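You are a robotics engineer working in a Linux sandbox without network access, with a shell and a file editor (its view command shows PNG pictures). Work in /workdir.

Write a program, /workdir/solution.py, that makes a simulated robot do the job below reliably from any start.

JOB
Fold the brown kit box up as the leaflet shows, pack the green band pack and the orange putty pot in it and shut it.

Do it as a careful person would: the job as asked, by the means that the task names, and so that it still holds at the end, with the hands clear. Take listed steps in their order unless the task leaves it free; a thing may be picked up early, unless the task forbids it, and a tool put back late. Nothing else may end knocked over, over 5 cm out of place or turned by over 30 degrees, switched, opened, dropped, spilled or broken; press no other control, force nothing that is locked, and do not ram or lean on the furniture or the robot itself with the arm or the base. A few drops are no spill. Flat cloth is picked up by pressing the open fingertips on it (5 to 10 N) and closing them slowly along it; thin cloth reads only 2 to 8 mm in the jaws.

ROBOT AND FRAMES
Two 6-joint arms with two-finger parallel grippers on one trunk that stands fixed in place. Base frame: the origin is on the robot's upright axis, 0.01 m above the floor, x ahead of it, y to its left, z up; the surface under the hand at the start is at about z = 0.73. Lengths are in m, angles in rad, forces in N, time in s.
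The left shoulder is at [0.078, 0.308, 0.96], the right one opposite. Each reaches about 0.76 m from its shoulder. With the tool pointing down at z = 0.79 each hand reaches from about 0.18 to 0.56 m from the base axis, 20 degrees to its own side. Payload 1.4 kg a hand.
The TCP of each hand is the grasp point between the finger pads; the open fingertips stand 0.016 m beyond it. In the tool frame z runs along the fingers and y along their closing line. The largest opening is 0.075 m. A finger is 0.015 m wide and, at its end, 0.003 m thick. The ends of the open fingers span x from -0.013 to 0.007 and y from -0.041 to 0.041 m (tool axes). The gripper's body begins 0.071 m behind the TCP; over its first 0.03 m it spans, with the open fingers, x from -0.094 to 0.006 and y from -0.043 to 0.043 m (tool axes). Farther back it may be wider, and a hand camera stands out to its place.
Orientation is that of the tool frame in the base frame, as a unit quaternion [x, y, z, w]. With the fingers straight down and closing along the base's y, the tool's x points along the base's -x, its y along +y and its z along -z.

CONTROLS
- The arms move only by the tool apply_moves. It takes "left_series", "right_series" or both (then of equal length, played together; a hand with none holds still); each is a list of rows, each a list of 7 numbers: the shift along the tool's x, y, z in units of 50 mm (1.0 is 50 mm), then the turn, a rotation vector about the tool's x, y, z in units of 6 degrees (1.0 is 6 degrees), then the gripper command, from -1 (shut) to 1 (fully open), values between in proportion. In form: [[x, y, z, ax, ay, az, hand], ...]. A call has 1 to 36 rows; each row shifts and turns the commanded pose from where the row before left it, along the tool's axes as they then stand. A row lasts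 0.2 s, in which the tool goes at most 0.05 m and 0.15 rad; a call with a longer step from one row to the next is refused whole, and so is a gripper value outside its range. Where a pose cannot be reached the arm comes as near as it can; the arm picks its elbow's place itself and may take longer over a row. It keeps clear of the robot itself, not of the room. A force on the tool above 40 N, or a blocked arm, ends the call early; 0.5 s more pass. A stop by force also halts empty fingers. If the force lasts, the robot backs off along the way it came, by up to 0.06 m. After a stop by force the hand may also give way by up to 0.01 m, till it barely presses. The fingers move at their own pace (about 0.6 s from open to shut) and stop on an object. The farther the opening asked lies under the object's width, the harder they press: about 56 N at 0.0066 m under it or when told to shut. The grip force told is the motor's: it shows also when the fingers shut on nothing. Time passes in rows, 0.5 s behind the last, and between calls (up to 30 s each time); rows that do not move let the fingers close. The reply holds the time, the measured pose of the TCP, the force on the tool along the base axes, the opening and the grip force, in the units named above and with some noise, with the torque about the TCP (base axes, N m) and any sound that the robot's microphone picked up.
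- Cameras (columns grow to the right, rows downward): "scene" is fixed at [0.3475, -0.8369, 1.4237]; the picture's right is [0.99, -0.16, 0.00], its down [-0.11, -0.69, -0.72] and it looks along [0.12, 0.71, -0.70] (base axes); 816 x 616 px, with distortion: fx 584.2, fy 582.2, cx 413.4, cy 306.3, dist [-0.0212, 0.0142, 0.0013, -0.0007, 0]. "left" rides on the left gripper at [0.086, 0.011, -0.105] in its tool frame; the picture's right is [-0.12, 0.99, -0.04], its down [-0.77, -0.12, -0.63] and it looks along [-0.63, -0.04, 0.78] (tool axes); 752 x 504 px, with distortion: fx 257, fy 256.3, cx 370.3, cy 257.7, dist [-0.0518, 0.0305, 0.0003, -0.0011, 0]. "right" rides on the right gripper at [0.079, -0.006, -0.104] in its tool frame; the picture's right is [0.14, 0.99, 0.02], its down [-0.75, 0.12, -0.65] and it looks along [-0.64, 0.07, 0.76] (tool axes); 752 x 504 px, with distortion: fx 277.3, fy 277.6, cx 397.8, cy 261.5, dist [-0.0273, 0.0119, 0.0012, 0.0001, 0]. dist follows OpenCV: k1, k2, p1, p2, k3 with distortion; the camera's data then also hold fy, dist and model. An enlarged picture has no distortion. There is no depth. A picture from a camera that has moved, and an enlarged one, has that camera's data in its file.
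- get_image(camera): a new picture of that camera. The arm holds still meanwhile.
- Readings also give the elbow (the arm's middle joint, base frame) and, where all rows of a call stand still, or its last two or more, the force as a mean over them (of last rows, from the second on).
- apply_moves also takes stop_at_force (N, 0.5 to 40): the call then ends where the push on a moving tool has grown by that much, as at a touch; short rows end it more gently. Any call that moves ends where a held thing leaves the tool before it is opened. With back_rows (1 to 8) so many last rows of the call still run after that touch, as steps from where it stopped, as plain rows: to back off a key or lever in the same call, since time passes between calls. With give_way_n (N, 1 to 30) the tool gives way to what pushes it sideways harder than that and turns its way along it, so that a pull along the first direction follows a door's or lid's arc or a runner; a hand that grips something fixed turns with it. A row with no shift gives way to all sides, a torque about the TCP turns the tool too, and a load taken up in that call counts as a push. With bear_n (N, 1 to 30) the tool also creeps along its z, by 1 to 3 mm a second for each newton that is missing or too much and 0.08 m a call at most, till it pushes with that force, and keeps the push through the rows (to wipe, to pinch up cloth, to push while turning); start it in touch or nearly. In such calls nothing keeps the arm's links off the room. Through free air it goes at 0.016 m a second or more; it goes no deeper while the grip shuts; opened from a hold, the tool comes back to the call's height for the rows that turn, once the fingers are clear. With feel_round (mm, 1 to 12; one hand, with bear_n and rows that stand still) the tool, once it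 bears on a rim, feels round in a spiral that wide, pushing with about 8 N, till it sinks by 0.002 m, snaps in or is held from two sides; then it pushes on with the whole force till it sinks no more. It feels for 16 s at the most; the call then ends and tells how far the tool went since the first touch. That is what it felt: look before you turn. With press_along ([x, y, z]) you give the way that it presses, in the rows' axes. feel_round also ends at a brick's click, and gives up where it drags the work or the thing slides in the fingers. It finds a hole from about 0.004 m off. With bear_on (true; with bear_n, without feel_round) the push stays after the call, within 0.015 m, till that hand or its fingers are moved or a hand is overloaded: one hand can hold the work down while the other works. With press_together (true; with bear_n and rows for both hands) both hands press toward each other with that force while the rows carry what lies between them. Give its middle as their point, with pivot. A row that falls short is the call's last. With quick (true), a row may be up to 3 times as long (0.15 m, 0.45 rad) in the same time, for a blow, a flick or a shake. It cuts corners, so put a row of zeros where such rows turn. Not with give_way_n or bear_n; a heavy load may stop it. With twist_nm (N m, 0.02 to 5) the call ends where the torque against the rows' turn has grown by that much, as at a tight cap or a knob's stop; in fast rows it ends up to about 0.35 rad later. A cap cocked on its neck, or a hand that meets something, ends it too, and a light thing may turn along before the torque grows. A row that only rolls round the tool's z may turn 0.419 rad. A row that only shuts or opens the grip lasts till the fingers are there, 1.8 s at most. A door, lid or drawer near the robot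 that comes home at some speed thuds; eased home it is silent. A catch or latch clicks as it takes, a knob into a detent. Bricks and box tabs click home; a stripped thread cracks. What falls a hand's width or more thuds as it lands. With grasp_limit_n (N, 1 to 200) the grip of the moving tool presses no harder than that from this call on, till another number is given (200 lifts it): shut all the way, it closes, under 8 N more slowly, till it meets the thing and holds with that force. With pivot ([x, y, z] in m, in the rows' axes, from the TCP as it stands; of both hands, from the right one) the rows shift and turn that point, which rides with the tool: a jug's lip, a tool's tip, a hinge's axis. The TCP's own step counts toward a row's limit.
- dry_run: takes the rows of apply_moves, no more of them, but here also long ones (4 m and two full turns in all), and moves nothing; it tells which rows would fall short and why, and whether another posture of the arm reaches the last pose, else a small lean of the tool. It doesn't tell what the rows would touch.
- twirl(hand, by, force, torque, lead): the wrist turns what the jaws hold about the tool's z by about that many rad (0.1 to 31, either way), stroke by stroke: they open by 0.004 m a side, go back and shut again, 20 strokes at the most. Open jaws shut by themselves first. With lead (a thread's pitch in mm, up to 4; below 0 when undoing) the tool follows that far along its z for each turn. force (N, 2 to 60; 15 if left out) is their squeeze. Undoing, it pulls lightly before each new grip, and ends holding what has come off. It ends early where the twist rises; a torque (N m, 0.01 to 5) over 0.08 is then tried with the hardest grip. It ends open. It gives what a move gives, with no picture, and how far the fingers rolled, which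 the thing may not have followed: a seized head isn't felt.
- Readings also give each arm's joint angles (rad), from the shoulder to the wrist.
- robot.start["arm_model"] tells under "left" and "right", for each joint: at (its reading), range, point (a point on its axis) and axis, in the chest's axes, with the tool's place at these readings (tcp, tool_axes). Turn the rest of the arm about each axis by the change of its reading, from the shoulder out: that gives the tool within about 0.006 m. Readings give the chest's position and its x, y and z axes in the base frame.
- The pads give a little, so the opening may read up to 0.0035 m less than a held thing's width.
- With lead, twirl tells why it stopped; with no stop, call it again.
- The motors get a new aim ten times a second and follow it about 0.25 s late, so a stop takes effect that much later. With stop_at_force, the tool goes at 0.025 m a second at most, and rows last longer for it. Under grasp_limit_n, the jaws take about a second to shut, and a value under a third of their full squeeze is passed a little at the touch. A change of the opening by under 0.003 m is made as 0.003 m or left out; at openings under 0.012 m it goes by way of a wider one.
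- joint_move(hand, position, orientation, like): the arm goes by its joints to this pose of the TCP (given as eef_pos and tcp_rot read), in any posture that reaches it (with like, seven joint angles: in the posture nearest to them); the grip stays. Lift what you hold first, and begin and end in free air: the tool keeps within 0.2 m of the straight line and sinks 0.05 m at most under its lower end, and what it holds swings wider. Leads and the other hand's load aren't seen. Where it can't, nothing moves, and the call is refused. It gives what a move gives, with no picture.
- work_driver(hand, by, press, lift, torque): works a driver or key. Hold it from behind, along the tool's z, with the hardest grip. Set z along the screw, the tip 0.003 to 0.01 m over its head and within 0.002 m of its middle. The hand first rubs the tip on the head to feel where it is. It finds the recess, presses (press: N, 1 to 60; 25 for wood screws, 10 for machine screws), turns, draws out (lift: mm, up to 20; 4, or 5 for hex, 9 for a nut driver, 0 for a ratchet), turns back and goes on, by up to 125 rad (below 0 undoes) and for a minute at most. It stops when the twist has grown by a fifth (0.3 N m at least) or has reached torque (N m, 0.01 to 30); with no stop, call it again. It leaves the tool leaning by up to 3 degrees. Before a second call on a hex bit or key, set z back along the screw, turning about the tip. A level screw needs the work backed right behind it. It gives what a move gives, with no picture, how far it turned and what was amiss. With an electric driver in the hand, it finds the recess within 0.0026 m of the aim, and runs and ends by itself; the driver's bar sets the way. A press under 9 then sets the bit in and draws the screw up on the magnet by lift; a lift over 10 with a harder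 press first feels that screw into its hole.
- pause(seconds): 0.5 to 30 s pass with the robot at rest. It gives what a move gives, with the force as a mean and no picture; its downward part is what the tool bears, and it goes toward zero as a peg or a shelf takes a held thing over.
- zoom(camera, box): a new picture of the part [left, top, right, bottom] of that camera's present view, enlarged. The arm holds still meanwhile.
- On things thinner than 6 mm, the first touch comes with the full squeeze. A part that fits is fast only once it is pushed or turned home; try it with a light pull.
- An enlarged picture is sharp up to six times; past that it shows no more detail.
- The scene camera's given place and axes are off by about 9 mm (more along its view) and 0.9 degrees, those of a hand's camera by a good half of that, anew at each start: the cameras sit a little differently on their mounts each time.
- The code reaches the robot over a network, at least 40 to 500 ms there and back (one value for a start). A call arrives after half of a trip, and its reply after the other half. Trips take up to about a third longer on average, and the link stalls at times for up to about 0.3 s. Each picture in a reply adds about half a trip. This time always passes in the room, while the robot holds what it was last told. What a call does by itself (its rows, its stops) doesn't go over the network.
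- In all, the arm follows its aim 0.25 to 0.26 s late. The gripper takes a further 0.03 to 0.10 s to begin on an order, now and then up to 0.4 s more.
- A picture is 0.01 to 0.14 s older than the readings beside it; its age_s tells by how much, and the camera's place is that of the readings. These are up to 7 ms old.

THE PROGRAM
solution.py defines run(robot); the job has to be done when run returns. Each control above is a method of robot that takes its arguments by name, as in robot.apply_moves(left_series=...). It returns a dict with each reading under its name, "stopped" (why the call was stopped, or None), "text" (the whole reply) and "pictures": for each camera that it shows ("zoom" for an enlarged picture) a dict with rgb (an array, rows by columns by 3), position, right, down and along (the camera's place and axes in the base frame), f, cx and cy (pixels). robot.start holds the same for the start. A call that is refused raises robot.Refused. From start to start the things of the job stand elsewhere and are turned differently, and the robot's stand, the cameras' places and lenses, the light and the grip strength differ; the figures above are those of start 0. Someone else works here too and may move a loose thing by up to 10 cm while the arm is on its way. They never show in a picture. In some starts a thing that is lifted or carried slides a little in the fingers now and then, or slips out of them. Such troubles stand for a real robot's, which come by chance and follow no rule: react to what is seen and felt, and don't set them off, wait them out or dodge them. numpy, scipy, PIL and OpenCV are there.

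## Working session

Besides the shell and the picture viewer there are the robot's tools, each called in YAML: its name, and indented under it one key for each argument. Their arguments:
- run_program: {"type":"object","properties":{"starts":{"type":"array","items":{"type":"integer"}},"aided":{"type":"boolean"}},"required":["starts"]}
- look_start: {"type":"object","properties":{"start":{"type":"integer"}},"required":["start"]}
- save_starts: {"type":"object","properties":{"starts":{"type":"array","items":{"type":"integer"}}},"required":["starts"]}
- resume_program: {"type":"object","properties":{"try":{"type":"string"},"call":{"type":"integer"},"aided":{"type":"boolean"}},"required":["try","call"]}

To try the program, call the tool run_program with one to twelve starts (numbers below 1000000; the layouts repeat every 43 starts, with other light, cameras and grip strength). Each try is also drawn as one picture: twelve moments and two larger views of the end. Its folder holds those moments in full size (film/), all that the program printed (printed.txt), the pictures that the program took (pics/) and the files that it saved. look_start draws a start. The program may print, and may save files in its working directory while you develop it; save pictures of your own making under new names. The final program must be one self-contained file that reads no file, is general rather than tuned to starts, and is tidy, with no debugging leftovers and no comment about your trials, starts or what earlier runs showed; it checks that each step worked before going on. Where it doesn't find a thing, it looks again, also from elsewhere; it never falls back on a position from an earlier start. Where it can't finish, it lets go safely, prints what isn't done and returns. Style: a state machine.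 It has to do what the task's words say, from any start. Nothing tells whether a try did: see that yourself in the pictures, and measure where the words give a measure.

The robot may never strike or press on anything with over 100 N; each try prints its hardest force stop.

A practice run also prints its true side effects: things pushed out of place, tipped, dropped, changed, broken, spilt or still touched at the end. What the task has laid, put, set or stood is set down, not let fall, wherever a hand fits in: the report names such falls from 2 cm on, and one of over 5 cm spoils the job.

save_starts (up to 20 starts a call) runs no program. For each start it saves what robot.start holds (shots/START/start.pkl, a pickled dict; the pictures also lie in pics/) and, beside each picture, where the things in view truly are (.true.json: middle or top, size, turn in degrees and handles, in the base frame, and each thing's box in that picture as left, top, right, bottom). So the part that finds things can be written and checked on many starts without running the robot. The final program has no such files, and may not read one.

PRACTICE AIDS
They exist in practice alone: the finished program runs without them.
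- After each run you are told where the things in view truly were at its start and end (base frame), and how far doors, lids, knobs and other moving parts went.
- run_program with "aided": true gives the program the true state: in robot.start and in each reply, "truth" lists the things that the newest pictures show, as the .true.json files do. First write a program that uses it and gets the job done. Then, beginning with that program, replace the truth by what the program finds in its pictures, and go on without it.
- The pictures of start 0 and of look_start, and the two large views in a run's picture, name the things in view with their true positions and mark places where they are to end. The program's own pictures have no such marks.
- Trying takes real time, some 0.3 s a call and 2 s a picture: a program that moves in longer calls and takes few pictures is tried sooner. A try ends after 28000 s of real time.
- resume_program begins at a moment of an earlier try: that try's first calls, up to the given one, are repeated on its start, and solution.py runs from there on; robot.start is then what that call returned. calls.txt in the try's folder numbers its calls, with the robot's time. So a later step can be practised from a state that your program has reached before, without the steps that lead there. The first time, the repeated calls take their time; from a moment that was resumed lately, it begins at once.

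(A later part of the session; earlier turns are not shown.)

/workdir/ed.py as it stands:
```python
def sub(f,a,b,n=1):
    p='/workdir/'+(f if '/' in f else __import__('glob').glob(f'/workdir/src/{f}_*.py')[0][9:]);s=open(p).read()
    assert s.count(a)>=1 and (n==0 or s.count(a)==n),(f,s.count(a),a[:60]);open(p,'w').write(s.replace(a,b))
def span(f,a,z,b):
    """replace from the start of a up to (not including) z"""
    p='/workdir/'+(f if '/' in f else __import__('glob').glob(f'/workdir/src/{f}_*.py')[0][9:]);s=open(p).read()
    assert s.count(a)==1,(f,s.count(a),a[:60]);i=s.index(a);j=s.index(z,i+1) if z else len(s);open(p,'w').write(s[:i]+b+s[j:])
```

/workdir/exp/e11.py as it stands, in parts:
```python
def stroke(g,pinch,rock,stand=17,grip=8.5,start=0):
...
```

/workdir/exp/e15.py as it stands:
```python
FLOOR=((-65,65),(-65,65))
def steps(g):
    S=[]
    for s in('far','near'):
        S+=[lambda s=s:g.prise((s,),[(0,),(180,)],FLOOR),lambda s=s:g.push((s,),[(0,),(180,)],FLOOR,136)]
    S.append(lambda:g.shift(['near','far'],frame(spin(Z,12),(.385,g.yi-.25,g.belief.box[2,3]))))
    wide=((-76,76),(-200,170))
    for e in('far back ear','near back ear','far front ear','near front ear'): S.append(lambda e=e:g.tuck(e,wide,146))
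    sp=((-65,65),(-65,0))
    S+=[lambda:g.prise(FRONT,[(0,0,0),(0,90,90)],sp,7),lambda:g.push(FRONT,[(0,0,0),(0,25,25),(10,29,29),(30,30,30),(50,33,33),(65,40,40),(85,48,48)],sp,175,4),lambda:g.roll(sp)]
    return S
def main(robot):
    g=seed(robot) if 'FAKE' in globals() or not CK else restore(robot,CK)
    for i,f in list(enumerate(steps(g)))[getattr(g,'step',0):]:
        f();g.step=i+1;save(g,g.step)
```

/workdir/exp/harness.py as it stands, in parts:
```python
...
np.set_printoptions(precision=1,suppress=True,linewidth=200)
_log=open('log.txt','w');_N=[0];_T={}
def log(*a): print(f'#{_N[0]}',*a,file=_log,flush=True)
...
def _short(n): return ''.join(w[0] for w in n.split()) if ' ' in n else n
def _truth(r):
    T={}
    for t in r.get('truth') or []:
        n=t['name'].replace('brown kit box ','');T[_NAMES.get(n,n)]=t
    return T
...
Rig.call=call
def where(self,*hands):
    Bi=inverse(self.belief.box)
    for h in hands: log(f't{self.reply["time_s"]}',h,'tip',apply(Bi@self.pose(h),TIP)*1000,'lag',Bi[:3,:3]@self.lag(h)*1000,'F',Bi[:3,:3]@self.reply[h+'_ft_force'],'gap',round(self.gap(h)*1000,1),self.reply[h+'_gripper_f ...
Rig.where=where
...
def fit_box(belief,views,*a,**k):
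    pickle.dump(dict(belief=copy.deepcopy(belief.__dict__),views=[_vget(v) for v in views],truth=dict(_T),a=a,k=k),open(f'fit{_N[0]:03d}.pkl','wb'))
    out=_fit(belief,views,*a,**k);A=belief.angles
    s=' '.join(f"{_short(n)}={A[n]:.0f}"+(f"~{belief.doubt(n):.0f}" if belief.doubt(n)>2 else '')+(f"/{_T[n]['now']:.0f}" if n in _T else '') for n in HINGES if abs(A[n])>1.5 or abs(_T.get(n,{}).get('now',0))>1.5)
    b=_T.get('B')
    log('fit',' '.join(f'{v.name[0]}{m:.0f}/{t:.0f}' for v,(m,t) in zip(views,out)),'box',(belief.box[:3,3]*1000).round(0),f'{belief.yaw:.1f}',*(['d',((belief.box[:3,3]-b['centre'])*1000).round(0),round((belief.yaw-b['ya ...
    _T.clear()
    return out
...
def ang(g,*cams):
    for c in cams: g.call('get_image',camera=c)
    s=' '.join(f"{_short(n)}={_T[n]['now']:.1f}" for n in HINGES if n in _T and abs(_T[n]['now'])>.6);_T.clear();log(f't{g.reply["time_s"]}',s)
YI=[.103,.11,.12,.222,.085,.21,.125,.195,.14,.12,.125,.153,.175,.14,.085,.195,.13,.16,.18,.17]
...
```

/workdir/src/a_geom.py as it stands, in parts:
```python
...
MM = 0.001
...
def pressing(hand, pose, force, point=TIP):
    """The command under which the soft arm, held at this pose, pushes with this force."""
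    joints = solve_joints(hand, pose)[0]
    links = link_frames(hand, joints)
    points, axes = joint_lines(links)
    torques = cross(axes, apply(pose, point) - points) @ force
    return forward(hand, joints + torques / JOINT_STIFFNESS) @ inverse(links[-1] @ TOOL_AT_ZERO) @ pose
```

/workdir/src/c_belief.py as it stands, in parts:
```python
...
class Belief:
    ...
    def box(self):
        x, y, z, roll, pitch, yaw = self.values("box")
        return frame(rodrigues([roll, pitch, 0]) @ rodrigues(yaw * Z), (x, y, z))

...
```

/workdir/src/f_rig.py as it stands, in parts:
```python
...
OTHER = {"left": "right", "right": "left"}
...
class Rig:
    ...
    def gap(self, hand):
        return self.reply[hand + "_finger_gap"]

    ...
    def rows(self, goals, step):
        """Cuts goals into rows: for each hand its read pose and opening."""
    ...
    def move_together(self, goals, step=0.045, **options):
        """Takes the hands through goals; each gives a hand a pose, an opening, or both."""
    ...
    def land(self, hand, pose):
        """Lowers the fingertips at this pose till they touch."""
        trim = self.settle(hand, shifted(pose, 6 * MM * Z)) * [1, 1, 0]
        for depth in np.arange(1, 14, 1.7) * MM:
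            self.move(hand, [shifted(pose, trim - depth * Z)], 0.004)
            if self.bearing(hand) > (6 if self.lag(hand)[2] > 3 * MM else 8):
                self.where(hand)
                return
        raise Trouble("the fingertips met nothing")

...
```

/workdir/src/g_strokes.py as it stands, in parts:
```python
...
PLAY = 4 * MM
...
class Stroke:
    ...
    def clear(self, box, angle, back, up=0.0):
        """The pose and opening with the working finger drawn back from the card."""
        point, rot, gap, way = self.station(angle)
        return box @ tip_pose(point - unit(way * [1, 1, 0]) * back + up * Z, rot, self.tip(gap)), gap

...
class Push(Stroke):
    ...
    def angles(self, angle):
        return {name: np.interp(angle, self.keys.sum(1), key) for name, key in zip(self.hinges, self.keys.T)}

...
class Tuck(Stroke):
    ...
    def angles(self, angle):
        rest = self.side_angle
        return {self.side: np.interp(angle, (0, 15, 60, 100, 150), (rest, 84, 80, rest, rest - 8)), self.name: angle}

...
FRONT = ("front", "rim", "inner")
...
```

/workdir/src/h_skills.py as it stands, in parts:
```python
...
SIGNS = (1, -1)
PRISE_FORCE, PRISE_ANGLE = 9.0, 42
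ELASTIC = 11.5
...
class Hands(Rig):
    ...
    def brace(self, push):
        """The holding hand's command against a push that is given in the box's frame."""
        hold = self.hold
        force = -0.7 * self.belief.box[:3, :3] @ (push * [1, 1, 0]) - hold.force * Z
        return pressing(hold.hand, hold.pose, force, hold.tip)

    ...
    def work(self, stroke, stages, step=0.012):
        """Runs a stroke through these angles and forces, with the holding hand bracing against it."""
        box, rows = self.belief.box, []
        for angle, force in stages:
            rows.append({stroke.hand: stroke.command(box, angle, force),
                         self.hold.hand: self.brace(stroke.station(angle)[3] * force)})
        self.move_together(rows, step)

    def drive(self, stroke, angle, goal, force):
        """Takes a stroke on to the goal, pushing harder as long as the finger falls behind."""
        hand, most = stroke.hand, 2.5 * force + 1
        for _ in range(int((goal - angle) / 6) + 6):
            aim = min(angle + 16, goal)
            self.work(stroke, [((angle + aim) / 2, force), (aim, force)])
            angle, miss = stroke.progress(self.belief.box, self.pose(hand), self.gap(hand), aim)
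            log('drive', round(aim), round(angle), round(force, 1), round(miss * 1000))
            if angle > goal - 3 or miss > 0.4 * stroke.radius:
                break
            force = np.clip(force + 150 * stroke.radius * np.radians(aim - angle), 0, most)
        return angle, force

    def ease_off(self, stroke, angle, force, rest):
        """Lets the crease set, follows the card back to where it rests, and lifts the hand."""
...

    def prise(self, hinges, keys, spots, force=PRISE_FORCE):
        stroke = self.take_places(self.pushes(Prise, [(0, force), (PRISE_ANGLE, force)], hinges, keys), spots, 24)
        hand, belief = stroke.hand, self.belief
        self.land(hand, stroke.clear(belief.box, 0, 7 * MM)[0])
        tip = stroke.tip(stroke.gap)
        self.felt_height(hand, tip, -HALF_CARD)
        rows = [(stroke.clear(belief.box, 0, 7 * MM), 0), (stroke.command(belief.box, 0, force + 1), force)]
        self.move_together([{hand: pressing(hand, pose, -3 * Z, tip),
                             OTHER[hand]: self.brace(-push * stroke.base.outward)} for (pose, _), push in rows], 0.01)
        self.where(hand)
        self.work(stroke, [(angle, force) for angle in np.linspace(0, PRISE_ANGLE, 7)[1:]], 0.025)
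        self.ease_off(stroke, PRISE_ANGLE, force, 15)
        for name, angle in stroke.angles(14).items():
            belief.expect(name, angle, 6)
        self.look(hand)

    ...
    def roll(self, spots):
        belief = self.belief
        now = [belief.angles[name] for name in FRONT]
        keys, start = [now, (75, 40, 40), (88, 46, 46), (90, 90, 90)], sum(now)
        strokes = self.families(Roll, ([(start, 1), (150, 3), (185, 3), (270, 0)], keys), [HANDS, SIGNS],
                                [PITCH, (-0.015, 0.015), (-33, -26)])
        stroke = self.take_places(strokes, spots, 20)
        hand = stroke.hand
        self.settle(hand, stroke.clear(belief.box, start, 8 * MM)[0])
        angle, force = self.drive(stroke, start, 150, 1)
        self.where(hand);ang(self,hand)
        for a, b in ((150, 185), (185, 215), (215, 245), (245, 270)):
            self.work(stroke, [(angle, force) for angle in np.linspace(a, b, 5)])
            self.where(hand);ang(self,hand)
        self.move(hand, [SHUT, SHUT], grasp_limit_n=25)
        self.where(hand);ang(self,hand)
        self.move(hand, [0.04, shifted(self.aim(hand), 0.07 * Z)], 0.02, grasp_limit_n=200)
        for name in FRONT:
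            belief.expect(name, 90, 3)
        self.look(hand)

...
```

```bash
cd /workdir && ./L | grep -v " felt \|Peer" | cut -c1-210
```

```text
/workdir/runs/030_start0
#1 fit s302/329 box [390 -178 739] 11.5 d [3 -0 7] -1 
#8 fit l160/166 box [385 -180 740] 11.8 d [-2 -2 8] 0 
#8 fit l145/148 box [383 -178 738] 11.9 
#8 fit l158/164 box [382 -174 738] 12.0 
#15 fit r136/139 box [380 -175 735] 12.0 d [-7 3 3] 0 
#15 fit r177/179 box [380 -175 733] 12.0 
#15 fit r158/164 box [376 -177 733] 12.2 
#15 roomiest 19.4 9 Prise right far at-31 f1 p8 g42 Hold left [-35 32] lean [3 33] x [0.8 0.5]
#19 fit l133/141 box [375 -176 733] 12.5 d [-12 2 1] 1 
#24 t63.3 left tip [-37.5 26.6 3] lag [0.9 -0.5 3.8] F [-2.3 5.2 7.5] gap 0.0 43.7 tilt [2.7 32.8]
#25 t66.4 left tip [-45.7 42.7 -8.1] lag [30.8 -85.4 44.1] F [2 -7.1 21.5] gap 0.0 42.8 tilt [4.3 30.1]
#27 fit r112/113 box [376 -175 733] 11.8 d [-10 2 1] 0 
#35 t80.3 right tip [126.9 37.2 -1.2] lag [-5.5 0.5 6.4] F [-1.5 -0.7 7.4] gap 41.8 0.1 tilt [7.9 -7.7]
#36 t82.8 right tip [113.5 38.7 0] lag [64.3 8.7 -5] F [15.4 1.5 3.3] gap 42.9 6.7 tilt [7.8 -8.3]
#38 t89.4 right tip [105.1 38.7 33.8] lag [59.8 9.9 -3.6] F [11.2 0.4 1.3] gap 42.9 4.9 tilt [7.4 -8.2]
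#39 t89.4 far=38.5
#42 fit r113/115 box [378 -175 732] 12.1 d [-8 1 0] 1 far=12~4/14
#42 CHECKPOINT 1
#42 roomiest 17.5 1 Push right far at-9 f1 p12 g40 Hold left [-35 32] lean [3 33] x [0.8 0.5]
#44 fit r105/107 box [378 -176 733] 12.0 d [-8 -0 1] 1 far=15/14
#47 t103.6 right tip [81.7 17 41.1] lag [17.4 1.2 -2.1] F [8.3 -0.4 -0.8] gap 39.1 2.2 tilt [9.8 -12.6]
#48 t103.6 far=72.0
#49 drive 76 86 3.4 2 | 102 108 2.4 3 | 124 131 1.8 4 | 136 137 1.1 3
#53 t113.1 right tip [41.4 16.1 32.1] lag [4.1 3.4 2.2] F [4.4 -0.2 3.8] gap 39.1 0.5 tilt [7.8 -12.5]
#54 t113.1 far=131.5
#57 fit r108/111 box [374 -176 733] 12.0 d [-12 0 1] 1 far=76/76
#57 CHECKPOINT 2
#57 roomiest 10.5 18 Prise right near at-25 f-1 p-24 g57 Hold left [8 0] lean [-7 23] x [-0.9 0.2]
#61 fit l135/154 box [371 -178 733] 12.5 d [-15 -2 1] 1 far=76/76
#68 t138.1 left tip [12.3 -0.7 1.1] lag [-1.3 2 6] F [-0.7 2 7.8] gap 0.0 43.7 tilt [-6.4 22.5]
#69 t140.4 left tip [10.8 7.6 -5.9] lag [8.1 -63.4 37.6] F [2.5 -5.5 23.1] gap 0.0 42.9 tilt [-6.5 20.8]
#71 fit r105/105 box [372 -176 734] 11.8 d [-14 1 2] 0 far=76/76
#75 t148.5 right tip [-123.5 -20 1.5] lag [-4.4 -0.5 -0.1] F [-2.9 -8.3 15.8] gap 57.0 0.1 tilt [-5.4 -23.2]
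#76 t150.8 right tip [-111.4 -22.7 3.9] lag [-57.6 13.5 -9.9] F [-17.6 -0.8 7.7] gap 58.1 6.1 tilt [-6.7 -22.3]
#78 t157.4 right tip [-100.7 -23.3 35.2] lag [-51.8 13 -10.1] F [-12.3 -1 -1.6] gap 58.1 5.5 tilt [-6.9 -21.9]
#79 t157.4 near=36.0 far=76.1
#82 fit r110/110 box [369 -177 734] 11.8 d [-17 0 2] 0 near=16/16 far=76/76
#82 CHECKPOINT 3
#82 roomiest 4.0 21 Push right near at-35 f-1 p-22 g57 Hold left [8 0] lean [-7 23] x [-0.9 0.2]
#84 fit r109/109 box [371 -177 734] 12.0 d [-15 -0 2] 0 near=16/16 far=76/76
#87 t171.2 right tip [-85.9 -30.3 34.9] lag [-26 1.7 -8.8] F [-6.1 -3.1 -1] gap 57.4 2.9 tilt [-6.8 -20.6]
#88 t171.2 near=59.5 far=76.1
#89 drive 76 83 3.4 1 | 99 99 2.7 1 | 115 113 2.7 2 | 129 128 2.9 1 | 136 136 3.0 1
#94 t181.6 right tip [-34.5 -30.9 32] lag [-13.4 4.8 0.1] F [-5.3 -0.4 4.1] gap 57.4 0.7 tilt [-6.9 -20.6]
#95 t181.6 near=133.4 far=76.1
#98 fit r81/81 box [373 -177 734] 12.0 d [-13 -1 2] 0 near=78/77 far=76/76
#98 CHECKPOINT 4
#99 roomiest 32.8 0 Grip right far at-0 f-1 p-1 g0
#104 fit r116/117 box [377 -178 734] 12.2 d [-9 -2 2] 0 near=77/77 far=76/76
#105 t209.2 right tip [88.2 1.3 22.1] lag [-3.3 1.1 -4.1] F [4.7 1.1 -2.8] gap 10.3 0.6 tilt [0.6 0.5]
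#108 fit r111/118 s293/311 box [383 -152 735] 12.7 d [-8 3 3] 0 near=77/77 far=76/76
#108 CHECKPOINT 5
#108 roomiest 21.8 1 Tuck right far at0 f1 p2 t-0 l-9 g0 Hold left [-14 150] lean [-1 10] x [-1 -0.1]
#112 fit l150/161 box [379 -153 735] 12.6 d [-12 2 3] 0 near=77/77 far=76/76
#118 t237.1 left tip [-13.9 148.9 -1.2] lag [1.3 1.2 3.4] F [2.4 -0.1 6.2] gap 0.0 43.3 tilt [-1.5 9.8]
#119 t238.4 left tip [-12.9 152 -1.2] lag [-1.3 -15.9 9.6] F [-2.2 2.1 13.1] gap 0.0 43.2 tilt [-1.4 9.3]
#121 fit r91/92 box [379 -156 734] 12.8 d [-12 -1 2] 0 near=77/77 far=76/76
#124 t248.9 right tip [35.5 -105.9 21.5] lag [1.6 -3.7 -2.6] F [6.1 -2 -2.5] gap 39.9 0.8 tilt [10.6 -2.8]
#125 t248.9 near=76.6 far=76.4 fbe=61.1
#126 drive 66 68 1.2 5 | 84 84 1.0 5 | 100 97 1.0 5 | 113 114 1.3 1 | 130 130 1.2 1 | 146 149 1.2 3
#132 t260.4 right tip [62.4 -52.2 34.1] lag [-3.8 -3.8 0.8] F [-6.3 -1.3 1.2] gap 39.5 0.0 tilt [8.2 -2]
#133 t260.4 near=76.6 far=56.7 fbe=143.5
#136 fit r106/107 box [378 -156 733] 13.1 d [-13 -1 1] 1 near=77/77 far=64/64 fbe=84/84
#136 CHECKPOINT 6
#136 roomiest 16.1 -4 Tuck right near at0 f-1 p3 t-0 l-9 g0 Hold left [-14 150] lean [-1 10] x [-1 -0.1]
#138 fit r96/99 box [379 -157 734] 13.1 d [-12 -2 2] 1 near=77/77 far=64 fbe=84/84
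#141 t275.3 right tip [-39 -105.4 23.1] lag [-2.4 -0.6 -1.1] F [-2.8 -1.6 0.6] gap 39.9 0.6 tilt [-10.3 2.7]
#142 t275.3 back=-0.9 near=80.9 nbe=58.3 far=64.3 fbe=83.5
#143 drive 66 70 1.2 2 | 86 86 0.8 0 | 102 102 0.8 1 | 118 121 0.8 2 | 137 136 0.5 2 | 146 148 0.6 1
#149 t286.7 right tip [-60.4 -50.9 32] lag [0.6 -0.2 -0.7] F [4.1 -1 -1.6] gap 39.5 0.0 tilt [-8.7 3.4]
#150 t286.7 front=1.1 back=-1.2 lid=-0.7 near=61.4 nbe=147.1 far=64.3 fbe=83.5
#153 fit r126/128 box [379 -156 734] 12.8 d [-12 -1 2] 1 near=64/64 nbe=86/85 far=64/64 fbe=84/84
#153 CHECKPOINT 7
#153 roomiest 9.3 19 Tuck right far at0 f-1 p25 t0 l-5 g0 Hold left [-64 126] lean [-7 16] x [0 1]
#157 fit l149/167 box [379 -151 733] 12.9 d [-12 4 1] 1 near=64/64 nbe=86/85 far=64/64 fbe=84/84
#162 t310.5 left tip [-64.6 120.3 2.3] lag [-1.4 1.4 3.6] F [-2.5 5.1 10] gap 0.0 42.8 tilt [-6.5 15.5]
#163 t311.7 left tip [-66.1 121.4 2] lag [8.3 -14.4 9.6] F [-0.2 1.2 13.8] gap 0.0 42.8 tilt [-6.3 15.8]
#165 fit r82/84 box [383 -150 734] 12.3 d [-8 5 2] 0 near=64/64 nbe=86/85 far=64/64 fbe=84/83
#167 fit r82/84 box [382 -151 734] 12.1 d [-9 4 2] 0 near=64/64 nbe=86/85 far=64/64 fbe=84/83
#170 t325.0 right tip [45.3 110.7 19.9] lag [6.2 3.4 -1.5] F [8.5 1.2 -2.6] gap 39.9 1.6 tilt [5.4 -23.7]
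#171 t325.0 near=64.0 nbe=85.3 far=92.0 ffe=48.7 fbe=83.4
#172 drive 66 67 1.2 3 | 83 84 1.1 3 | 100 99 1.0 2 | 115 116 1.1 2 | 132 135 1.0 3 | 146 147 0.7 3
#178 t336.5 right tip [64.7 51.1 36.1] lag [-1.3 1.8 2.4] F [-6.6 -0.3 0.5] gap 39.5 0.1 tilt [4 -24.3]
#179 t336.5 near=64.0 nbe=85.3 far=64.6 ffe=153.9 fbe=83.4
#182 fit r70/79 box [382 -153 734] 11.5 d [-7 4 2] 1 near=64/64 nbe=86/85 far=65/65 ffe=90/90 fbe=84/83
#182 CHECKPOINT 8
#182 roomiest 13.3 10 Tuck right near at0 f1 p-22 t15 l-8 g0 Hold left [58 170] lean [6 4] x [-0.9 0.5]
#186 fit l129/137 box [375 -155 734] 11.4 d [-14 2 2] 0 near=64/64 nbe=86 far=65/65 ffe=90/90 fbe=84/83
#188 fit l111/125 box [376 -156 734] 11.2 d [-13 1 2] 0 near=64/64 nbe=86 far=65/65 ffe=90/90 fbe=84/83
#195 t364.6 left tip [54.4 171.9 -0.5] lag [0.8 2.4 5.5] F [-3.8 4.5 7.1] gap 0.0 42.9 tilt [6.3 3.6]
#196 t365.6 left tip [56.5 173.5 -0.9] lag [-9.1 0.8 10.1] F [2 -2.1 14] gap 0.0 43.1 tilt [5.8 3.6]
#199 fit r72/86 box [377 -154 735] 11.2 d [-12 3 3] 0 near=64/64 nbe=86/85 far=64/65 ffe=90/90 fbe=84
#202 t379.5 right tip [-40.4 107.2 24.8] lag [-0.5 5.2 0.8] F [-3.2 -0.7 -0] gap 39.9 0.7 tilt [-14 -20.1]
#203 t379.5 front=-2.0 inner=1.1 near=85.3 nfe=50.0 nbe=85.3 far=64.6 ffe=89.7 fbe=83.4
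#204 drive 66 66 1.2 4 | 82 82 1.2 3 | 98 101 1.2 2 | 117 121 0.9 3 | 137 139 0.5 2 | 146 145 0.3 1
#210 t391.0 right tip [-62.8 46.5 34.1] lag [-0.6 0.5 -0.4] F [2.5 3.3 -2] gap 39.5 0.2 tilt [-12.2 -20]
#211 t391.0 front=-0.8 near=63.4 nfe=155.3 nbe=85.3 far=64.6 ffe=89.7 fbe=83.4
#214 fit r77/98 box [377 -157 735] 11.5 d [-14 -0 3] 0 near=63/63 nfe=91/91 nbe=86/85 far=64/65 ffe=91/90 fbe=84/83
#214 CHECKPOINT 9
#214 roomiest 19.6 1 Prise left inner at-3 f1 p-0 g63 Hold right [-3 -55] lean [-7 4] x [-0.9 -0.3]
#218 fit r104/106 box [378 -160 735] 12.1 d [-13 -3 3] 0 near=64/63 nfe=91/91 nbe=86/85 far=64/65 ffe=90/90 fbe=84/83
#223 t413.9 right tip [1.7 -53.4 0.2] lag [-1.8 1.4 2.4] F [-4.3 0.3 10.3] gap 0.0 42.7 tilt [-7 3.2]
#224 t415.1 right tip [0.8 -51 -0.9] lag [-0.4 -10.5 9.5] F [-1.5 -0.4 26.7] gap 0.0 42.7 tilt [-7.1 2.9]
#226 fit l113/114 box [379 -156 736] 12.1 d [-12 1 4] 0 near=65/63 nfe=91/91 nbe=86/85 far=64/65 ffe=90/90 fbe=84/83
#231 t428.2 left tip [-1.5 165.2 1.4] lag [1.8 1 3.5] F [2.8 -2.4 7] gap 62.7 0.0 tilt [-0.3 6.9]
#232 t430.4 left tip [0.7 153.4 2.4] lag [-11.2 46.4 -12.4] F [-2.2 15.8 5.1] gap 63.5 5.3 tilt [-0.8 7.3]
#234 t437.0 left tip [0.4 147.3 33.4] lag [-10.1 44.9 -13.8] F [0.4 9.5 -1.2] gap 63.5 4.7 tilt [-0.9 6.6]
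#235 t437.0 front=5.0 rim=12.2 inner=11.6 near=63.4 nfe=90.9 nbe=85.3 far=64.6 ffe=89.7 fbe=83.4
#238 fit l112/116 box [378 -155 736] 12.1 d [-13 3 4] 0 near=64/63 nfe=91/91 nbe=86/85 far=64/65 ffe=90/90 fbe=84/83
#238 CHECKPOINT 10
#238 roomiest 2.9 33 Push left inner at-3 f-1 p-14 g40 Hold right [-14 -65] lean [13 -1] x [0.3 0.9]
#243 fit r85/85 box [380 -158 736] 11.9 d [-11 -0 4] 0 near=64/63 nfe=91/91 nbe=85/85 far=64/65 ffe=90/90 fbe=84/83
#249 t463.9 right tip [-14.8 -70 -1] lag [-1.1 -0 3.2] F [-2.3 -1.2 9.9] gap 0.0 42.7 tilt [13.5 -1.2]
#250 t465.4 right tip [-13 -72.7 -2.5] lag [-16.8 23.6 13.2] F [-0.4 -0 26.3] gap 0.0 43.0 tilt [12.5 -0.5]
#253 fit l137/146 box [383 -155 737] 12.4 d [-8 3 5] 0 near=64/63 nfe=91/91 nbe=86/85 far=64/65 ffe=90/90 fbe=84/83
#256 t482.6 left tip [1.1 154.8 48.8] lag [-4.3 30 -11.1] F [-0.7 7 -1.4] gap 40.3 2.8 tilt [-13.5 4.2]
#257 t482.6 front=12.6 rim=12.6 inner=11.7 near=63.4 nfe=90.9 nbe=85.3 far=64.6 ffe=89.7 fbe=83.4
#258 drive 76 80 1.8 2 | 96 106 1.4 4 | 122 125 0.4 2 | 141 142 0.1 2 | 158 158 0.0 1 | 174 174 0.0 1
#264 t494.7 left tip [2.8 31 67.4] lag [0.9 -0.8 1.2] F [-2.3 7.8 1.4] gap 39.5 0.0 tilt [-13.2 7.6]
#265 t494.7 rim=10.9 inner=-1.1 near=63.4 nfe=90.9 nbe=85.3 far=64.6 ffe=89.7 fbe=83.4
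#268 fit l174/183 box [382 -154 737] 12.3 d [-9 4 5] 0 rim=11/11 near=64/63 nfe=91/91 nbe=85/85 far=65/65 ffe=90/90 fbe=84/83
#268 CHECKPOINT 11
#268 roomiest 0.1 21 Roll left inner at-11 f-1 p-10 g0 Hold right [-14 -56] lean [-10 -11] x [-0.9 -0.3]
#273 fit r114/115 box [379 -159 737] 12.2 d [-12 -1 5] 0 rim=11/11 near=64/63 nfe=91/91 nbe=85/85 far=65/65 ffe=90/90 fbe=84/83
#275 fit r111/114 box [380 -162 737] 11.8 d [-11 -4 5] 0 rim=11/11 near=64/63 nfe=90/91 nbe=85/85 far=65/65 ffe=90/90 fbe=84/83
#281 t524.2 right tip [-7.3 -53.9 0.6] lag [-1.7 0.1 3.7] F [-3 -0.3 11.9] gap 0.0 42.6 tilt [-9.1 -10.6]
#282 t525.2 right tip [-8.6 -56.6 0.2] lag [7.4 6.4 7.3] F [2.1 1.1 19.6] gap 0.0 43.2 tilt [-9.4 -10.3]
#285 fit l126/134 box [383 -157 738] 12.4 d [-8 1 6] 0 rim=10/11 inner=-2/-1 near=64/63 nfe=90/91 nbe=85/85 far=65/65 ffe=90/90 fbe=84/83
#288 drive 27 27 1 4 | 43 46 1.0 5 | 62 65 0.7 4 | 81 84 0.4 0 | 100 95 0.1 2 | 111 110 0.6 2 | 126 125 0.7 2 | 141 140 0.8 1 | 150 151 0.9 2
#296 t550.1 left tip [-6.3 89.8 63.9] lag [0.3 1 0.8] F [0.1 -0.1 1.5] gap 54.7 0.0 tilt [-9.8 24.9]
#297 t550.1 rim=9.0 inner=-1.0 near=63.4 nfe=90.9 nbe=85.3 far=64.6 ffe=89.7 fbe=83.4
#298 t552.0 left tip [-7.3 62.3 50.2] lag [-0.9 -2.7 2.7] F [-1.1 4.4 1.5] gap 40.7 0.2 tilt [-9.4 24.6]
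#299 t552.0 rim=9.0 inner=-1.0 near=63.4 nfe=90.9 nbe=85.3 far=64.6 ffe=89.7 fbe=83.4
#300 t554.0 left tip [-5.6 63.8 37.1] lag [0 -2.8 2.6] F [-1.9 4.9 1.2] gap 34.6 0.0 tilt [-9.8 17.6]
#301 t554.0 rim=9.0 inner=-1.0 near=63.4 nfe=90.9 nbe=85.3 far=64.6 ffe=89.7 fbe=83.4
#302 t556.0 left tip [-5.9 68.9 29.4] lag [-0.2 -3.2 4.4] F [-0.8 5.1 1.9] gap 22.8 0.0 tilt [-9.8 9.6]
#303 t556.0 rim=9.0 inner=-1.0 near=63.4 nfe=90.9 nbe=85.3 far=64.6 ffe=89.7 fbe=83.4
#304 t558.0 left tip [-6.4 77.4 22.8] lag [-0.8 -2.4 1.2] F [-0.9 5.3 1.6] gap 12.9 0.0 tilt [-9.7 1.1]
#305 t558.0 rim=9.0 inner=-1.0 near=63.4 nfe=90.9 nbe=85.3 far=64.6 ffe=89.7 fbe=83.4
#306 t560.2 left tip [-6.2 78 22.9] lag [-0.6 -1.7 1.3] F [-0 2.3 0.9] gap 0.0 32.9 tilt [-9.7 0.7]
#307 t560.2 rim=9.0 inner=-1.0 near=63.5 nfe=86.3 nbe=85.3 far=64.6 ffe=89.7 fbe=83.4
#309 fit l135/149 box [381 -158 738] 12.0 d [-10 0 6] 0 rim=9/9 near=64/64 nfe=87/86 nbe=85/85 far=65/65 ffe=90/90 fbe=84/83
#309 CHECKPOINT 12
```

```bash
cd /workdir && python3 - <<'E'
from ed import *
sub('h',"def prise(self, hinges, keys, spots, force=PRISE_FORCE):","def prise(self, hinges, keys, spots, force=PRISE_FORCE, peak=42):")
sub('h',"PRISE_FORCE, PRISE_ANGLE = 9.0, 42","PRISE_FORCE = 9.0")
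sub('h',"self.ease_off(stroke, PRISE_ANGLE, force, 15)","self.ease_off(stroke, peak, force, peak * 0.36)")
sub('h',"stroke.angles(14)","stroke.angles(peak * 0.36)")
sub('h',"PRISE_ANGLE","peak",0)
sub('exp/e15.py',"sp,7)","sp,7,70)")
sub('h',"            log('drive', round(aim), round(angle), round(force, 1), round(miss * 1000))\n","            log('drive', round(aim), round(angle), round(force, 1), round(miss * 1000))\n            if VERB: ang(self,hand)\n")
sub('exp/harness.py',"_log=open(","VERB=1;SHOW=None\n_log=open(")
sub('exp/harness.py',"if abs(A[n])>1.5 or abs(_T.get(n,{}).get('now',0))>1.5)","if _new(n,_T.get(n,{}).get('now',A[n])) or n in _T and abs(A[n]-_T[n]['now'])>3)")
sub('exp/harness.py',"if n in _T and abs(_T[n]['now'])>.6)","if n in _T and _new(n,_T[n]['now']))")
sub('exp/harness.py',"def _truth(r):","_S={}\ndef _new(n,v):\n    if abs(_S.get(n,0)-v)>2: _S[n]=v;return True\ndef _truth(r):")
sub('exp/harness.py',"def where(self,*hands):\n","def where(self,*hands):\n    if not VERB or self.opening[hands[0]]==0 and self.gap(hands[0])<.001: return\n")
E
sed -i "s/if not lo<=n<=hi or/if not lo<=n<=hi or 'Peer' in l or re.search(r' felt -?[01]\\\\.',l) or/" L
./mk exp/e15.py 030_start0/ck214.pkl
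```

```text
(no output)
```

resume_program:
  try: "030_start0"
  call: 214
  aided: true

```text
start 0: the program ran to its end; ended at 561 s after 110 calls; force stops 0; side effects: kit box is still touched; picture: runs/031_start0/film.png
truly, at the start (base frame, m): brown kit box middle [0.387, -0.178, 0.732], turned -168.0 degrees; green band pack middle [0.556, 0.026, 0.749], turned 94.0 degrees; brown kit box inside top [0.388, -0.18, 0.733], turned -168.0 degrees; orange putty pot middle [0.591, -0.101, 0.752], turned 96.0 degrees; blue lead middle [0.452, 0.393, 0.743]; brown kit box right side middle [0.272, -0.202, 0.732], turned to -0.0 degrees (shut 90.0, open 0.0); red lead middle [0.452, 0.361, 0.743]; brown kit box back wall middle [0.409, -0.284, 0.732], turned to 0.0 degrees (shut 90.0, open 0.0); brown kit box right back ear middle [0.294, -0.307, 0.732], turned to -0.0 degrees (shut 90.0, open 0.0); black lead middle [0.453, 0.33, 0.743]; brown kit box front wall middle [0.366, -0.072, 0.732], turned to 0.1 degrees (shut 90.0, open 0.0); brown kit box right front ear middle [0.25, -0.097, 0.732], turned to 0.1 degrees (shut 90.0, open 0.0); blue plug middle [0.223, 0.39, 0.747], turned 90.0 degrees; red plug middle [0.224, 0.359, 0.747], turned -88.0 degrees; yellow lead middle [0.453, 0.299, 0.743]; brown kit box wall top middle [0.36, -0.043, 0.732], turned to 0.0 degrees (shut 90.0, open 0.0)
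truly, at the end (base frame, m): brown kit box middle [0.391, -0.157, 0.732], turned -168.0 degrees; green band pack middle [0.556, 0.026, 0.749], turned 94.0 degrees; brown kit box inside top [0.391, -0.159, 0.733], turned -168.0 degrees; orange putty pot middle [0.591, -0.101, 0.752], turned 96.0 degrees; brown kit box back wall middle [0.413, -0.263, 0.732], turned to 0.2 degrees (shut 90.0, open 0.0); brown kit box left back ear middle [0.482, -0.221, 0.768], turned to 83.4 degrees (shut 90.0, open 0.0); brown kit box right back ear middle [0.332, -0.252, 0.768], turned to 85.3 degrees (shut 90.0, open 0.0); brown kit box left front ear middle [0.449, -0.065, 0.768], turned to 89.7 degrees (shut 90.0, open 0.0); brown kit box right front ear middle [0.299, -0.095, 0.768], turned to 86.6 degrees (shut 90.0, open 0.0); brown kit box front wall middle [0.368, -0.051, 0.732], turned to -0.0 degrees (shut 90.0, open 0.0); brown kit box left side middle [0.491, -0.136, 0.756], turned to 64.6 degrees (shut 90.0, open 0.0); brown kit box wall top middle [0.362, -0.022, 0.732], turned to 9.5 degrees (shut 90.0, open 0.0); brown kit box right side middle [0.289, -0.179, 0.755], turned to 63.4 degrees (shut 90.0, open 0.0); brown kit box inner wall middle [0.356, 0.006, 0.737], turned to -0.1 degrees (shut 90.0, open 0.0); brown kit box lid middle [0.434, -0.364, 0.732], turned to 0.3 degrees (shut 90.0, open 0.0); brown kit box left lid wing middle [0.54, -0.345, 0.732], turned to -0.0 degrees (shut 90.0, open 0.0)
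truly, parts that move: brown kit box right side turns from 90 (shut) to 0 (open) degrees: -0 at the start, -0 to 133.4 on the way, 63.4 at the end; brown kit box back wall turns from 90 (shut) to 0 (open) degrees: 0 at the start, -2.1 to 0.5 on the way, 0.2 at the end; brown kit box right back ear turns from 90 (shut) to 0 (open) degrees: -0 at the start, -0 to 147.1 on the way, 85.3 at the end; brown kit box front wall turns from 90 (shut) to 0 (open) degrees: 0.1 at the start, -2 to 10.7 on the way, -0 at the end; brown kit box right front ear turns from 90 (shut) to 0 (open) degrees: 0.1 at the start, 0 to 155.3 on the way, 86.6 at the end; brown kit box wall top turns from 90 (shut) to 0 (open) degrees: 0 at the start, -0.2 to 16.1 on the way, 9.5 at the end; brown kit box right lid wing turns from 90 (shut) to 0 (open) degrees: -0 at the start, -0 to 0.2 on the way, 0.2 at the end; brown kit box inner wall turns from 90 (shut) to 0 (open) degrees: 0 at the start, -2.7 to 12.6 on the way, -0.1 at the end
```

```bash
cd /workdir && ./L
```

```text
/workdir/runs/031_start0
#214 roomiest 18.2 1 Prise left inner at1 f1 p2 g45 Hold right [1 -50] lean [-2 -8] x [-0.1 -1]
#218 fit r119/130 box [381 -160 735] 11.9 d [-10 -3 3] 0 near=63/63 nfe=91/91 nbe=86/85 far=64/65 ffe=91/90 fbe=84/83
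#227 fit l107/109 box [380 -155 736] 12.2 d [-11 2 4] 0 
#233 t429.4 left tip [-1.4 175.2 0.3] lag [1.1 1.5 5.1] F [-1.1 1.8 8.1] gap 45.6 0.1 tilt [1.9 6.7]
#234 t431.5 left tip [2.8 161.8 2.5] lag [-10 44.4 -9.7] F [-4.3 16.3 2] gap 46.7 5.4 tilt [0.9 7.6]
#236 t438.0 left tip [10.4 108.4 47.6] lag [1.5 -0 1] F [-4.5 4.9 0.8] gap 45.6 0.1 tilt [-0.9 12.6]
#237 t438.0 
#240 fit l108/110 box [379 -154 736] 12.1 d [-12 3 4] 0 
#240 CHECKPOINT 10
#240 roomiest 2.3 37 Push left inner at-9 f-1 p-12 g40 Hold right [61 -39] lean [-8 -16] x [-0.8 -0.6]
#244 fit r98/98 box [379 -158 736] 11.2 d [-12 -1 4] -1 
#254 fit l138/144 box [383 -155 737] 12.5 d [-8 2 5] 0 
#257 t480.4 left tip [-2.4 153.7 49.3] lag [-2.2 29.4 -10.4] F [-0.8 6.1 -1.3] gap 41.0 3.5 tilt [-12.3 4.7]
#258 t480.4 front=10.7 rim=16.1 inner=12.6
#259 drive 76 81 1.8 4
#260 t481.7 front=0.0 rim=11.7 inner=-0.1
#261 drive 97 107 1.3 5
#262 t483.3 
#263 drive 123 125 0.3 3
#264 t484.8 
#265 drive 141 142 0.1 3
#266 t486.2 
#267 drive 158 157 0.0 4
#268 t487.5 
#269 drive 173 174 0.1 2
#270 t488.9 
#271 t493.8 left tip [-4.3 29.8 68.1] lag [-0.5 -2.4 1.5] F [-1.5 6.6 0.8] gap 40.7 0.2 tilt [-11.5 7.6]
#272 t493.8 
#275 fit l147/161 box [384 -153 737] 12.7 d [-7 4 5] 1 
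#275 CHECKPOINT 11
#275 roomiest -0.0 23 Roll left inner at-3 f-1 p-11 g0 Hold right [7 -51] lean [2 3] x [-0.9 -0.4]
#280 fit r94/98 box [380 -159 737] 12.1 d [-11 -2 5] 0 
#282 fit r90/93 box [382 -160 737] 12.1 d [-9 -3 5] 0 
#291 fit l126/137 box [383 -156 737] 12.6 d [-8 1 5] 1 
#294 drive 29 31 1 6
#295 t537.0 rim=9.5
#296 drive 47 51 0.8 5
#297 t538.3 
#298 drive 67 70 0.4 3
#299 t539.7 
#300 drive 86 88 0.1 2
#301 t541.0 
#302 drive 104 98 0.0 2
#303 t542.4 
#304 drive 114 116 0.6 4
#305 t544.3 
#306 drive 132 130 0.4 1
#307 t545.6 
#308 drive 146 145 0.6 1
#309 t547.1 
#310 drive 150 149 0.7 1
#311 t548.4 
#311 t548.4 left tip [1.9 91.3 62] lag [1.1 1 0.7] F [-0.1 0.5 2.8] gap 55.5 0.0 tilt [-11.1 27.2]
#312 t548.4 
#313 t550.9 left tip [1.2 62.5 49.7] lag [0.2 -2.7 3.1] F [-0.2 4 1.1] gap 41.0 0.1 tilt [-11 26.6]
#314 t550.9 
#315 t552.8 left tip [2.4 62.9 37.6] lag [0.8 -3.8 3.7] F [-1.1 4 2.2] gap 35.0 0.0 tilt [-11.2 19.6]
#316 t552.8 
#317 t554.8 left tip [2.4 68.5 29.5] lag [0.8 -3.5 4.6] F [-1.8 4.9 1] gap 23.2 0.0 tilt [-11.2 10.5]
#318 t554.8 
#319 t556.7 left tip [2.2 75.8 23.8] lag [0.5 -4 2.1] F [-2.2 5.8 1.3] gap 12.9 0.1 tilt [-11.1 1.1]
#320 t556.7 
#322 t558.5 nfe=86.6
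#324 fit l163/171 box [381 -158 737] 12.2 d [-10 -1 5] 0 
#324 CHECKPOINT 12
```

```bash
cd /workdir && python3 - <<'E'
from ed import *
span('h',"        rows = [(stroke.clear(belief.box, 0, 7 * MM), 0)","        self.where(hand)\n        self.work(stroke, [(angle, force) for angle in np.linspace(0, peak","""        rows, inward = [], -stroke.base.outward
        for back, push in ((7 * MM, 0), (-PLAY, 3), (-PLAY, force + 1)):
            pose = stroke.clear(belief.box, 0, back)[0]
            rows.append({hand: pressing(hand, pose, belief.box[:3, :3] @ (push * inward - 3.5 * Z), tip),
                         OTHER[hand]: self.brace(push * inward)})
        self.move_together(rows, 0.01)
""")
sub('exp/e15.py',"g.prise(FRONT,[(0,0,0),(0,90,90)],sp,7,70)","g.prise(FRONT,KEYS,sp,8,70)")
sub('exp/e15.py',"[(0,0,0),(0,25,25),(10,29,29),(30,30,30),(50,33,33),(65,40,40),(85,48,48)],sp,175,4)","KEYS,sp,175,6)")
sub('exp/e15.py',"def steps(g):","KEYS=[(0,0,0),(5,20,20),(10,30,30),(30,33,33),(50,36,36),(65,40,40),(85,48,48)]\ndef steps(g):")
sub('exp/e15.py',"g.roll(sp)]\n    return S","g.roll(sp)]\n    return S[:11]")
E
sed -i "s/^    if m and m\[2\].startswith('drive')/    if m and re.match(r't[\\\\d.]+ ?(\\\\w+=|\$)',m[2]) and out: out[-1]+=' '+' '.join(m[2].split()[1:])\n    elif m and m[2].startswith('drive')/" L
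./mk exp/e15.py 030_start0/ck214.pkl
```

```text
(no output)
```

resume_program:
  try: "030_start0"
  call: 214
  aided: true

```text
start 0: the program ran to its end; ended at 496 s after 58 calls; force stops 0; side effects: kit box is still touched; picture: runs/032_start0/film.png
truly, at the start (base frame, m): brown kit box middle [0.387, -0.178, 0.732], turned -168.0 degrees; green band pack middle [0.556, 0.026, 0.749], turned 94.0 degrees; brown kit box inside top [0.388, -0.18, 0.733], turned -168.0 degrees; orange putty pot middle [0.591, -0.101, 0.752], turned 96.0 degrees; blue lead middle [0.452, 0.393, 0.743]; brown kit box right side middle [0.272, -0.202, 0.732], turned to -0.0 degrees (shut 90.0, open 0.0); red lead middle [0.452, 0.361, 0.743]; brown kit box back wall middle [0.409, -0.284, 0.732], turned to 0.0 degrees (shut 90.0, open 0.0); brown kit box right back ear middle [0.294, -0.307, 0.732], turned to -0.0 degrees (shut 90.0, open 0.0); black lead middle [0.453, 0.33, 0.743]; brown kit box front wall middle [0.366, -0.072, 0.732], turned to 0.1 degrees (shut 90.0, open 0.0); brown kit box right front ear middle [0.25, -0.097, 0.732], turned to 0.1 degrees (shut 90.0, open 0.0); blue plug middle [0.223, 0.39, 0.747], turned 90.0 degrees; red plug middle [0.224, 0.359, 0.747], turned -88.0 degrees; yellow lead middle [0.453, 0.299, 0.743]; brown kit box wall top middle [0.36, -0.043, 0.732], turned to 0.0 degrees (shut 90.0, open 0.0)
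truly, at the end (base frame, m): brown kit box middle [0.391, -0.158, 0.732], turned -168.0 degrees; green band pack middle [0.556, 0.026, 0.749], turned 94.0 degrees; brown kit box inside top [0.391, -0.159, 0.733], turned -168.0 degrees; orange putty pot middle [0.591, -0.101, 0.752], turned 96.0 degrees; brown kit box back wall middle [0.413, -0.264, 0.732], turned to 0.1 degrees (shut 90.0, open 0.0); brown kit box inner wall middle [0.367, -0.043, 0.806], turned to 9.5 degrees (shut 90.0, open 0.0); brown kit box right back ear middle [0.335, -0.252, 0.767], turned to 85.3 degrees (shut 90.0, open 0.0); brown kit box wall top middle [0.367, -0.045, 0.776], turned to 25.8 degrees (shut 90.0, open 0.0); brown kit box left back ear middle [0.479, -0.223, 0.766], turned to 83.4 degrees (shut 90.0, open 0.0); brown kit box front wall middle [0.371, -0.062, 0.752], turned to 51.4 degrees (shut 90.0, open 0.0); brown kit box right front ear middle [0.303, -0.097, 0.767], turned to 90.9 degrees (shut 90.0, open 0.0); brown kit box right side middle [0.292, -0.178, 0.757], turned to 69.2 degrees (shut 90.0, open 0.0); brown kit box left side middle [0.489, -0.137, 0.757], turned to 70.1 degrees (shut 90.0, open 0.0); brown kit box left front ear middle [0.446, -0.066, 0.767], turned to 89.7 degrees (shut 90.0, open 0.0); brown kit box lid middle [0.434, -0.364, 0.732], turned to 0.3 degrees (shut 90.0, open 0.0); brown kit box right lid wing middle [0.33, -0.39, 0.732], turned to 0.2 degrees (shut 90.0, open 0.0)
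truly, parts that move: brown kit box right side turns from 90 (shut) to 0 (open) degrees: -0 at the start, -0 to 69.2 on the way, 69.2 at the end; brown kit box back wall turns from 90 (shut) to 0 (open) degrees: 0 at the start, 0 to 0.3 on the way, 0.1 at the end; brown kit box right back ear turns from 90 (shut) to 0 (open) degrees: -0 at the start, -0 to 85.3 on the way, 85.3 at the end; brown kit box front wall turns from 90 (shut) to 0 (open) degrees: 0.1 at the start, -0.7 to 91.6 on the way, 51.4 at the end; brown kit box right front ear turns from 90 (shut) to 0 (open) degrees: 0.1 at the start, 0.1 to 114.6 on the way, 90.9 at the end; brown kit box wall top turns from 90 (shut) to 0 (open) degrees: 0 at the start, 0 to 48.7 on the way, 25.8 at the end; brown kit box inner wall turns from 90 (shut) to 0 (open) degrees: 0.2 at the start, 0.2 to 22.1 on the way, 9.5 at the end; brown kit box left front ear turns from 90 (shut) to 0 (open) degrees: 89.7 at the start, 89.7 to 114.1 on the way, 89.7 at the end
```

```bash
cd /workdir && ./L
```

```text
/workdir/runs/032_start0
#214 roomiest 17.4 1 Prise left inner at5 f1 p-2 g47 Hold right [5 -28] lean [-10 -1] x [-1 -0.1]
#218 fit r118/123 box [377 -159 735] 11.8 d [-14 -2 3] 0 near=64/63 nfe=91/91 nbe=86/85 far=64/65 ffe=90/90 fbe=84/83
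#226 fit l100/107 box [377 -156 736] 11.7 d [-14 1 4] 0 
#231 t427.4 left tip [11.4 173.2 0.6] lag [2.6 0.5 3.5] F [2.8 -1.9 7] gap 46.7 0.0 tilt [-2.5 7]
#232 t430.0 left tip [12.8 161.7 1.5] lag [-15.2 56 -16.9] F [-5.6 16.1 4.9] gap 47.9 6.4 tilt [-2.4 7.1]
#234 t436.6 left tip [16.7 118.8 57.4] lag [-4.6 16.3 -1.2] F [-4.1 8.7 0.8] gap 46.7 1.9 tilt [-3.7 10] front=9.9 rim=48.7 inner=22.1
#238 fit l104/112 box [377 -155 736] 11.7 d [-14 2 4] 0 front=1/1 rim=25/26 inner=9/9
#238 CHECKPOINT 10
#238 roomiest 6.9 19 Push left inner at-12 f-1 p-14 g45 Hold right [-5 -64] lean [-10 -30] x [-0.7 -0.5]
#242 fit r118/123 box [379 -159 736] 11.6 d [-12 -2 4] 0 
#251 fit l136/145 box [382 -155 737] 12.4 d [-9 2 5] 0 
#254 t478.3 left tip [-0.6 119.4 50.6] lag [2.6 7 -0.9] F [0.8 5.2 -0] gap 44.5 0.9 tilt [-15.7 11] front=12.4 rim=47.8 inner=18.5
#256 drive 76 85 2.7 8 front=24.1 rim=43.8 | 101 109 1.8 5 front=46.5 rim=40.0 inner=15.2 | 125 127 1.0 5 front=61.6 | 143 141 0.8 5 front=70.4 rim=44.5 | 157 156 1.0 7 front=80.8 nfe=95.1 ffe=94.6 | 172 212 1.1 7 front=91.5 inner=17.9 near=66.7 nfe=114.2 far=67.6 ffe=113.6
#268 t491.8 left tip [-3.1 25.6 75.1] lag [6.4 -4.3 9.6] F [-1.8 5.1 6.7] gap 44.1 0.0 tilt [-15.3 8] 
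#272 fit l166/176 box [383 -156 737] 12.5 d [-8 2 5] 1 front=51/51 rim=26/26 inner=9/10 near=69/69 nfe=91/91 far=70/70 ffe=90/90
#272 CHECKPOINT 11
```

```bash
cd /workdir && python3 - <<'E'
from ed import *
sub('exp/e15.py',"return S[:11]","return S")
sub('exp/e15.py',"KEYS=[(0,0,0),(5,20,20),(10,30,30),(30,33,33),(50,36,36),(65,40,40),(85,48,48)]","KEYS=[(0,0,0),(5,20,15),(10,42,20),(30,43,20),(65,44,20),(90,50,22)]")
sub('exp/e15.py',"KEYS,sp,175,6","KEYS,sp,158,6")
sub('h',"[now, (75, 40, 40), (88, 46, 46), (90, 90, 90)]","[now, (75, 42, 18), (86, 52, 24), (90, 78, 42), (90, 90, 90)]")
E
./mk exp/e15.py 032_start0/ck272.pkl
```

```text
(no output)
```

resume_program:
  try: "032_start0"
  call: 272
  aided: true

```text
start 0: the program ran to its end; ended at 527 s after 25 calls; force stops 0; side effects: kit box is still touched; kit box inner is still touched; picture: runs/033_start0/film.png
truly, at the start (base frame, m): brown kit box middle [0.387, -0.178, 0.732], turned -168.0 degrees; green band pack middle [0.556, 0.026, 0.749], turned 94.0 degrees; brown kit box inside top [0.388, -0.18, 0.733], turned -168.0 degrees; orange putty pot middle [0.591, -0.101, 0.752], turned 96.0 degrees; blue lead middle [0.452, 0.393, 0.743]; brown kit box right side middle [0.272, -0.202, 0.732], turned to -0.0 degrees (shut 90.0, open 0.0); red lead middle [0.452, 0.361, 0.743]; brown kit box back wall middle [0.409, -0.284, 0.732], turned to 0.0 degrees (shut 90.0, open 0.0); brown kit box right back ear middle [0.294, -0.307, 0.732], turned to -0.0 degrees (shut 90.0, open 0.0); black lead middle [0.453, 0.33, 0.743]; brown kit box front wall middle [0.366, -0.072, 0.732], turned to 0.1 degrees (shut 90.0, open 0.0); brown kit box right front ear middle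 [0.25, -0.097, 0.732], turned to 0.1 degrees (shut 90.0, open 0.0); blue plug middle [0.223, 0.39, 0.747], turned 90.0 degrees; red plug middle [0.224, 0.359, 0.747], turned -88.0 degrees; yellow lead middle [0.453, 0.299, 0.743]; brown kit box wall top middle [0.36, -0.043, 0.732], turned to 0.0 degrees (shut 90.0, open 0.0)
truly, at the end (base frame, m): brown kit box middle [0.391, -0.158, 0.732], turned -168.0 degrees; green band pack middle [0.556, 0.026, 0.749], turned 94.0 degrees; brown kit box inside top [0.391, -0.16, 0.733], turned -168.0 degrees; orange putty pot middle [0.591, -0.101, 0.752], turned 96.0 degrees; brown kit box inner wall middle [0.376, -0.086, 0.809], turned to 20.4 degrees (shut 90.0, open 0.0); brown kit box back wall middle [0.413, -0.264, 0.732], turned to 0.1 degrees (shut 90.0, open 0.0); brown kit box wall top middle [0.372, -0.068, 0.786], turned to 35.5 degrees (shut 90.0, open 0.0); brown kit box right back ear middle [0.338, -0.252, 0.765], turned to 85.3 degrees (shut 90.0, open 0.0); brown kit box left back ear middle [0.477, -0.224, 0.765], turned to 83.4 degrees (shut 90.0, open 0.0); brown kit box front wall middle [0.373, -0.072, 0.758], turned to 76.7 degrees (shut 90.0, open 0.0); brown kit box left front ear middle [0.445, -0.067, 0.765], turned to 89.7 degrees (shut 90.0, open 0.0); brown kit box right front ear middle [0.306, -0.097, 0.765], turned to 90.9 degrees (shut 90.0, open 0.0); brown kit box right side middle [0.294, -0.178, 0.757], turned to 74.0 degrees (shut 90.0, open 0.0); brown kit box left side middle [0.488, -0.138, 0.757], turned to 73.3 degrees (shut 90.0, open 0.0); brown kit box lid middle [0.434, -0.365, 0.732], turned to 0.3 degrees (shut 90.0, open 0.0); brown kit box right lid wing middle [0.33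, -0.39, 0.732], turned to 0.2 degrees (shut 90.0, open 0.0)
truly, parts that move: brown kit box right side turns from 90 (shut) to 0 (open) degrees: -0 at the start, -0 to 76.1 on the way, 74 at the end; brown kit box back wall turns from 90 (shut) to 0 (open) degrees: 0 at the start, 0 to 0.3 on the way, 0.1 at the end; brown kit box right back ear turns from 90 (shut) to 0 (open) degrees: -0 at the start, -0 to 85.3 on the way, 85.3 at the end; brown kit box front wall turns from 90 (shut) to 0 (open) degrees: 0.1 at the start, -0.7 to 99.4 on the way, 76.7 at the end; brown kit box right front ear turns from 90 (shut) to 0 (open) degrees: 0.1 at the start, 0.1 to 140.3 on the way, 90.9 at the end; brown kit box wall top turns from 90 (shut) to 0 (open) degrees: 0 at the start, 0 to 53.3 on the way, 35.5 at the end; brown kit box inner wall turns from 90 (shut) to 0 (open) degrees: 0.2 at the start, 0.2 to 32.8 on the way, 20.4 at the end; brown kit box left front ear turns from 90 (shut) to 0 (open) degrees: 89.7 at the start, 89.7 to 140.2 on the way, 89.7 at the end
```

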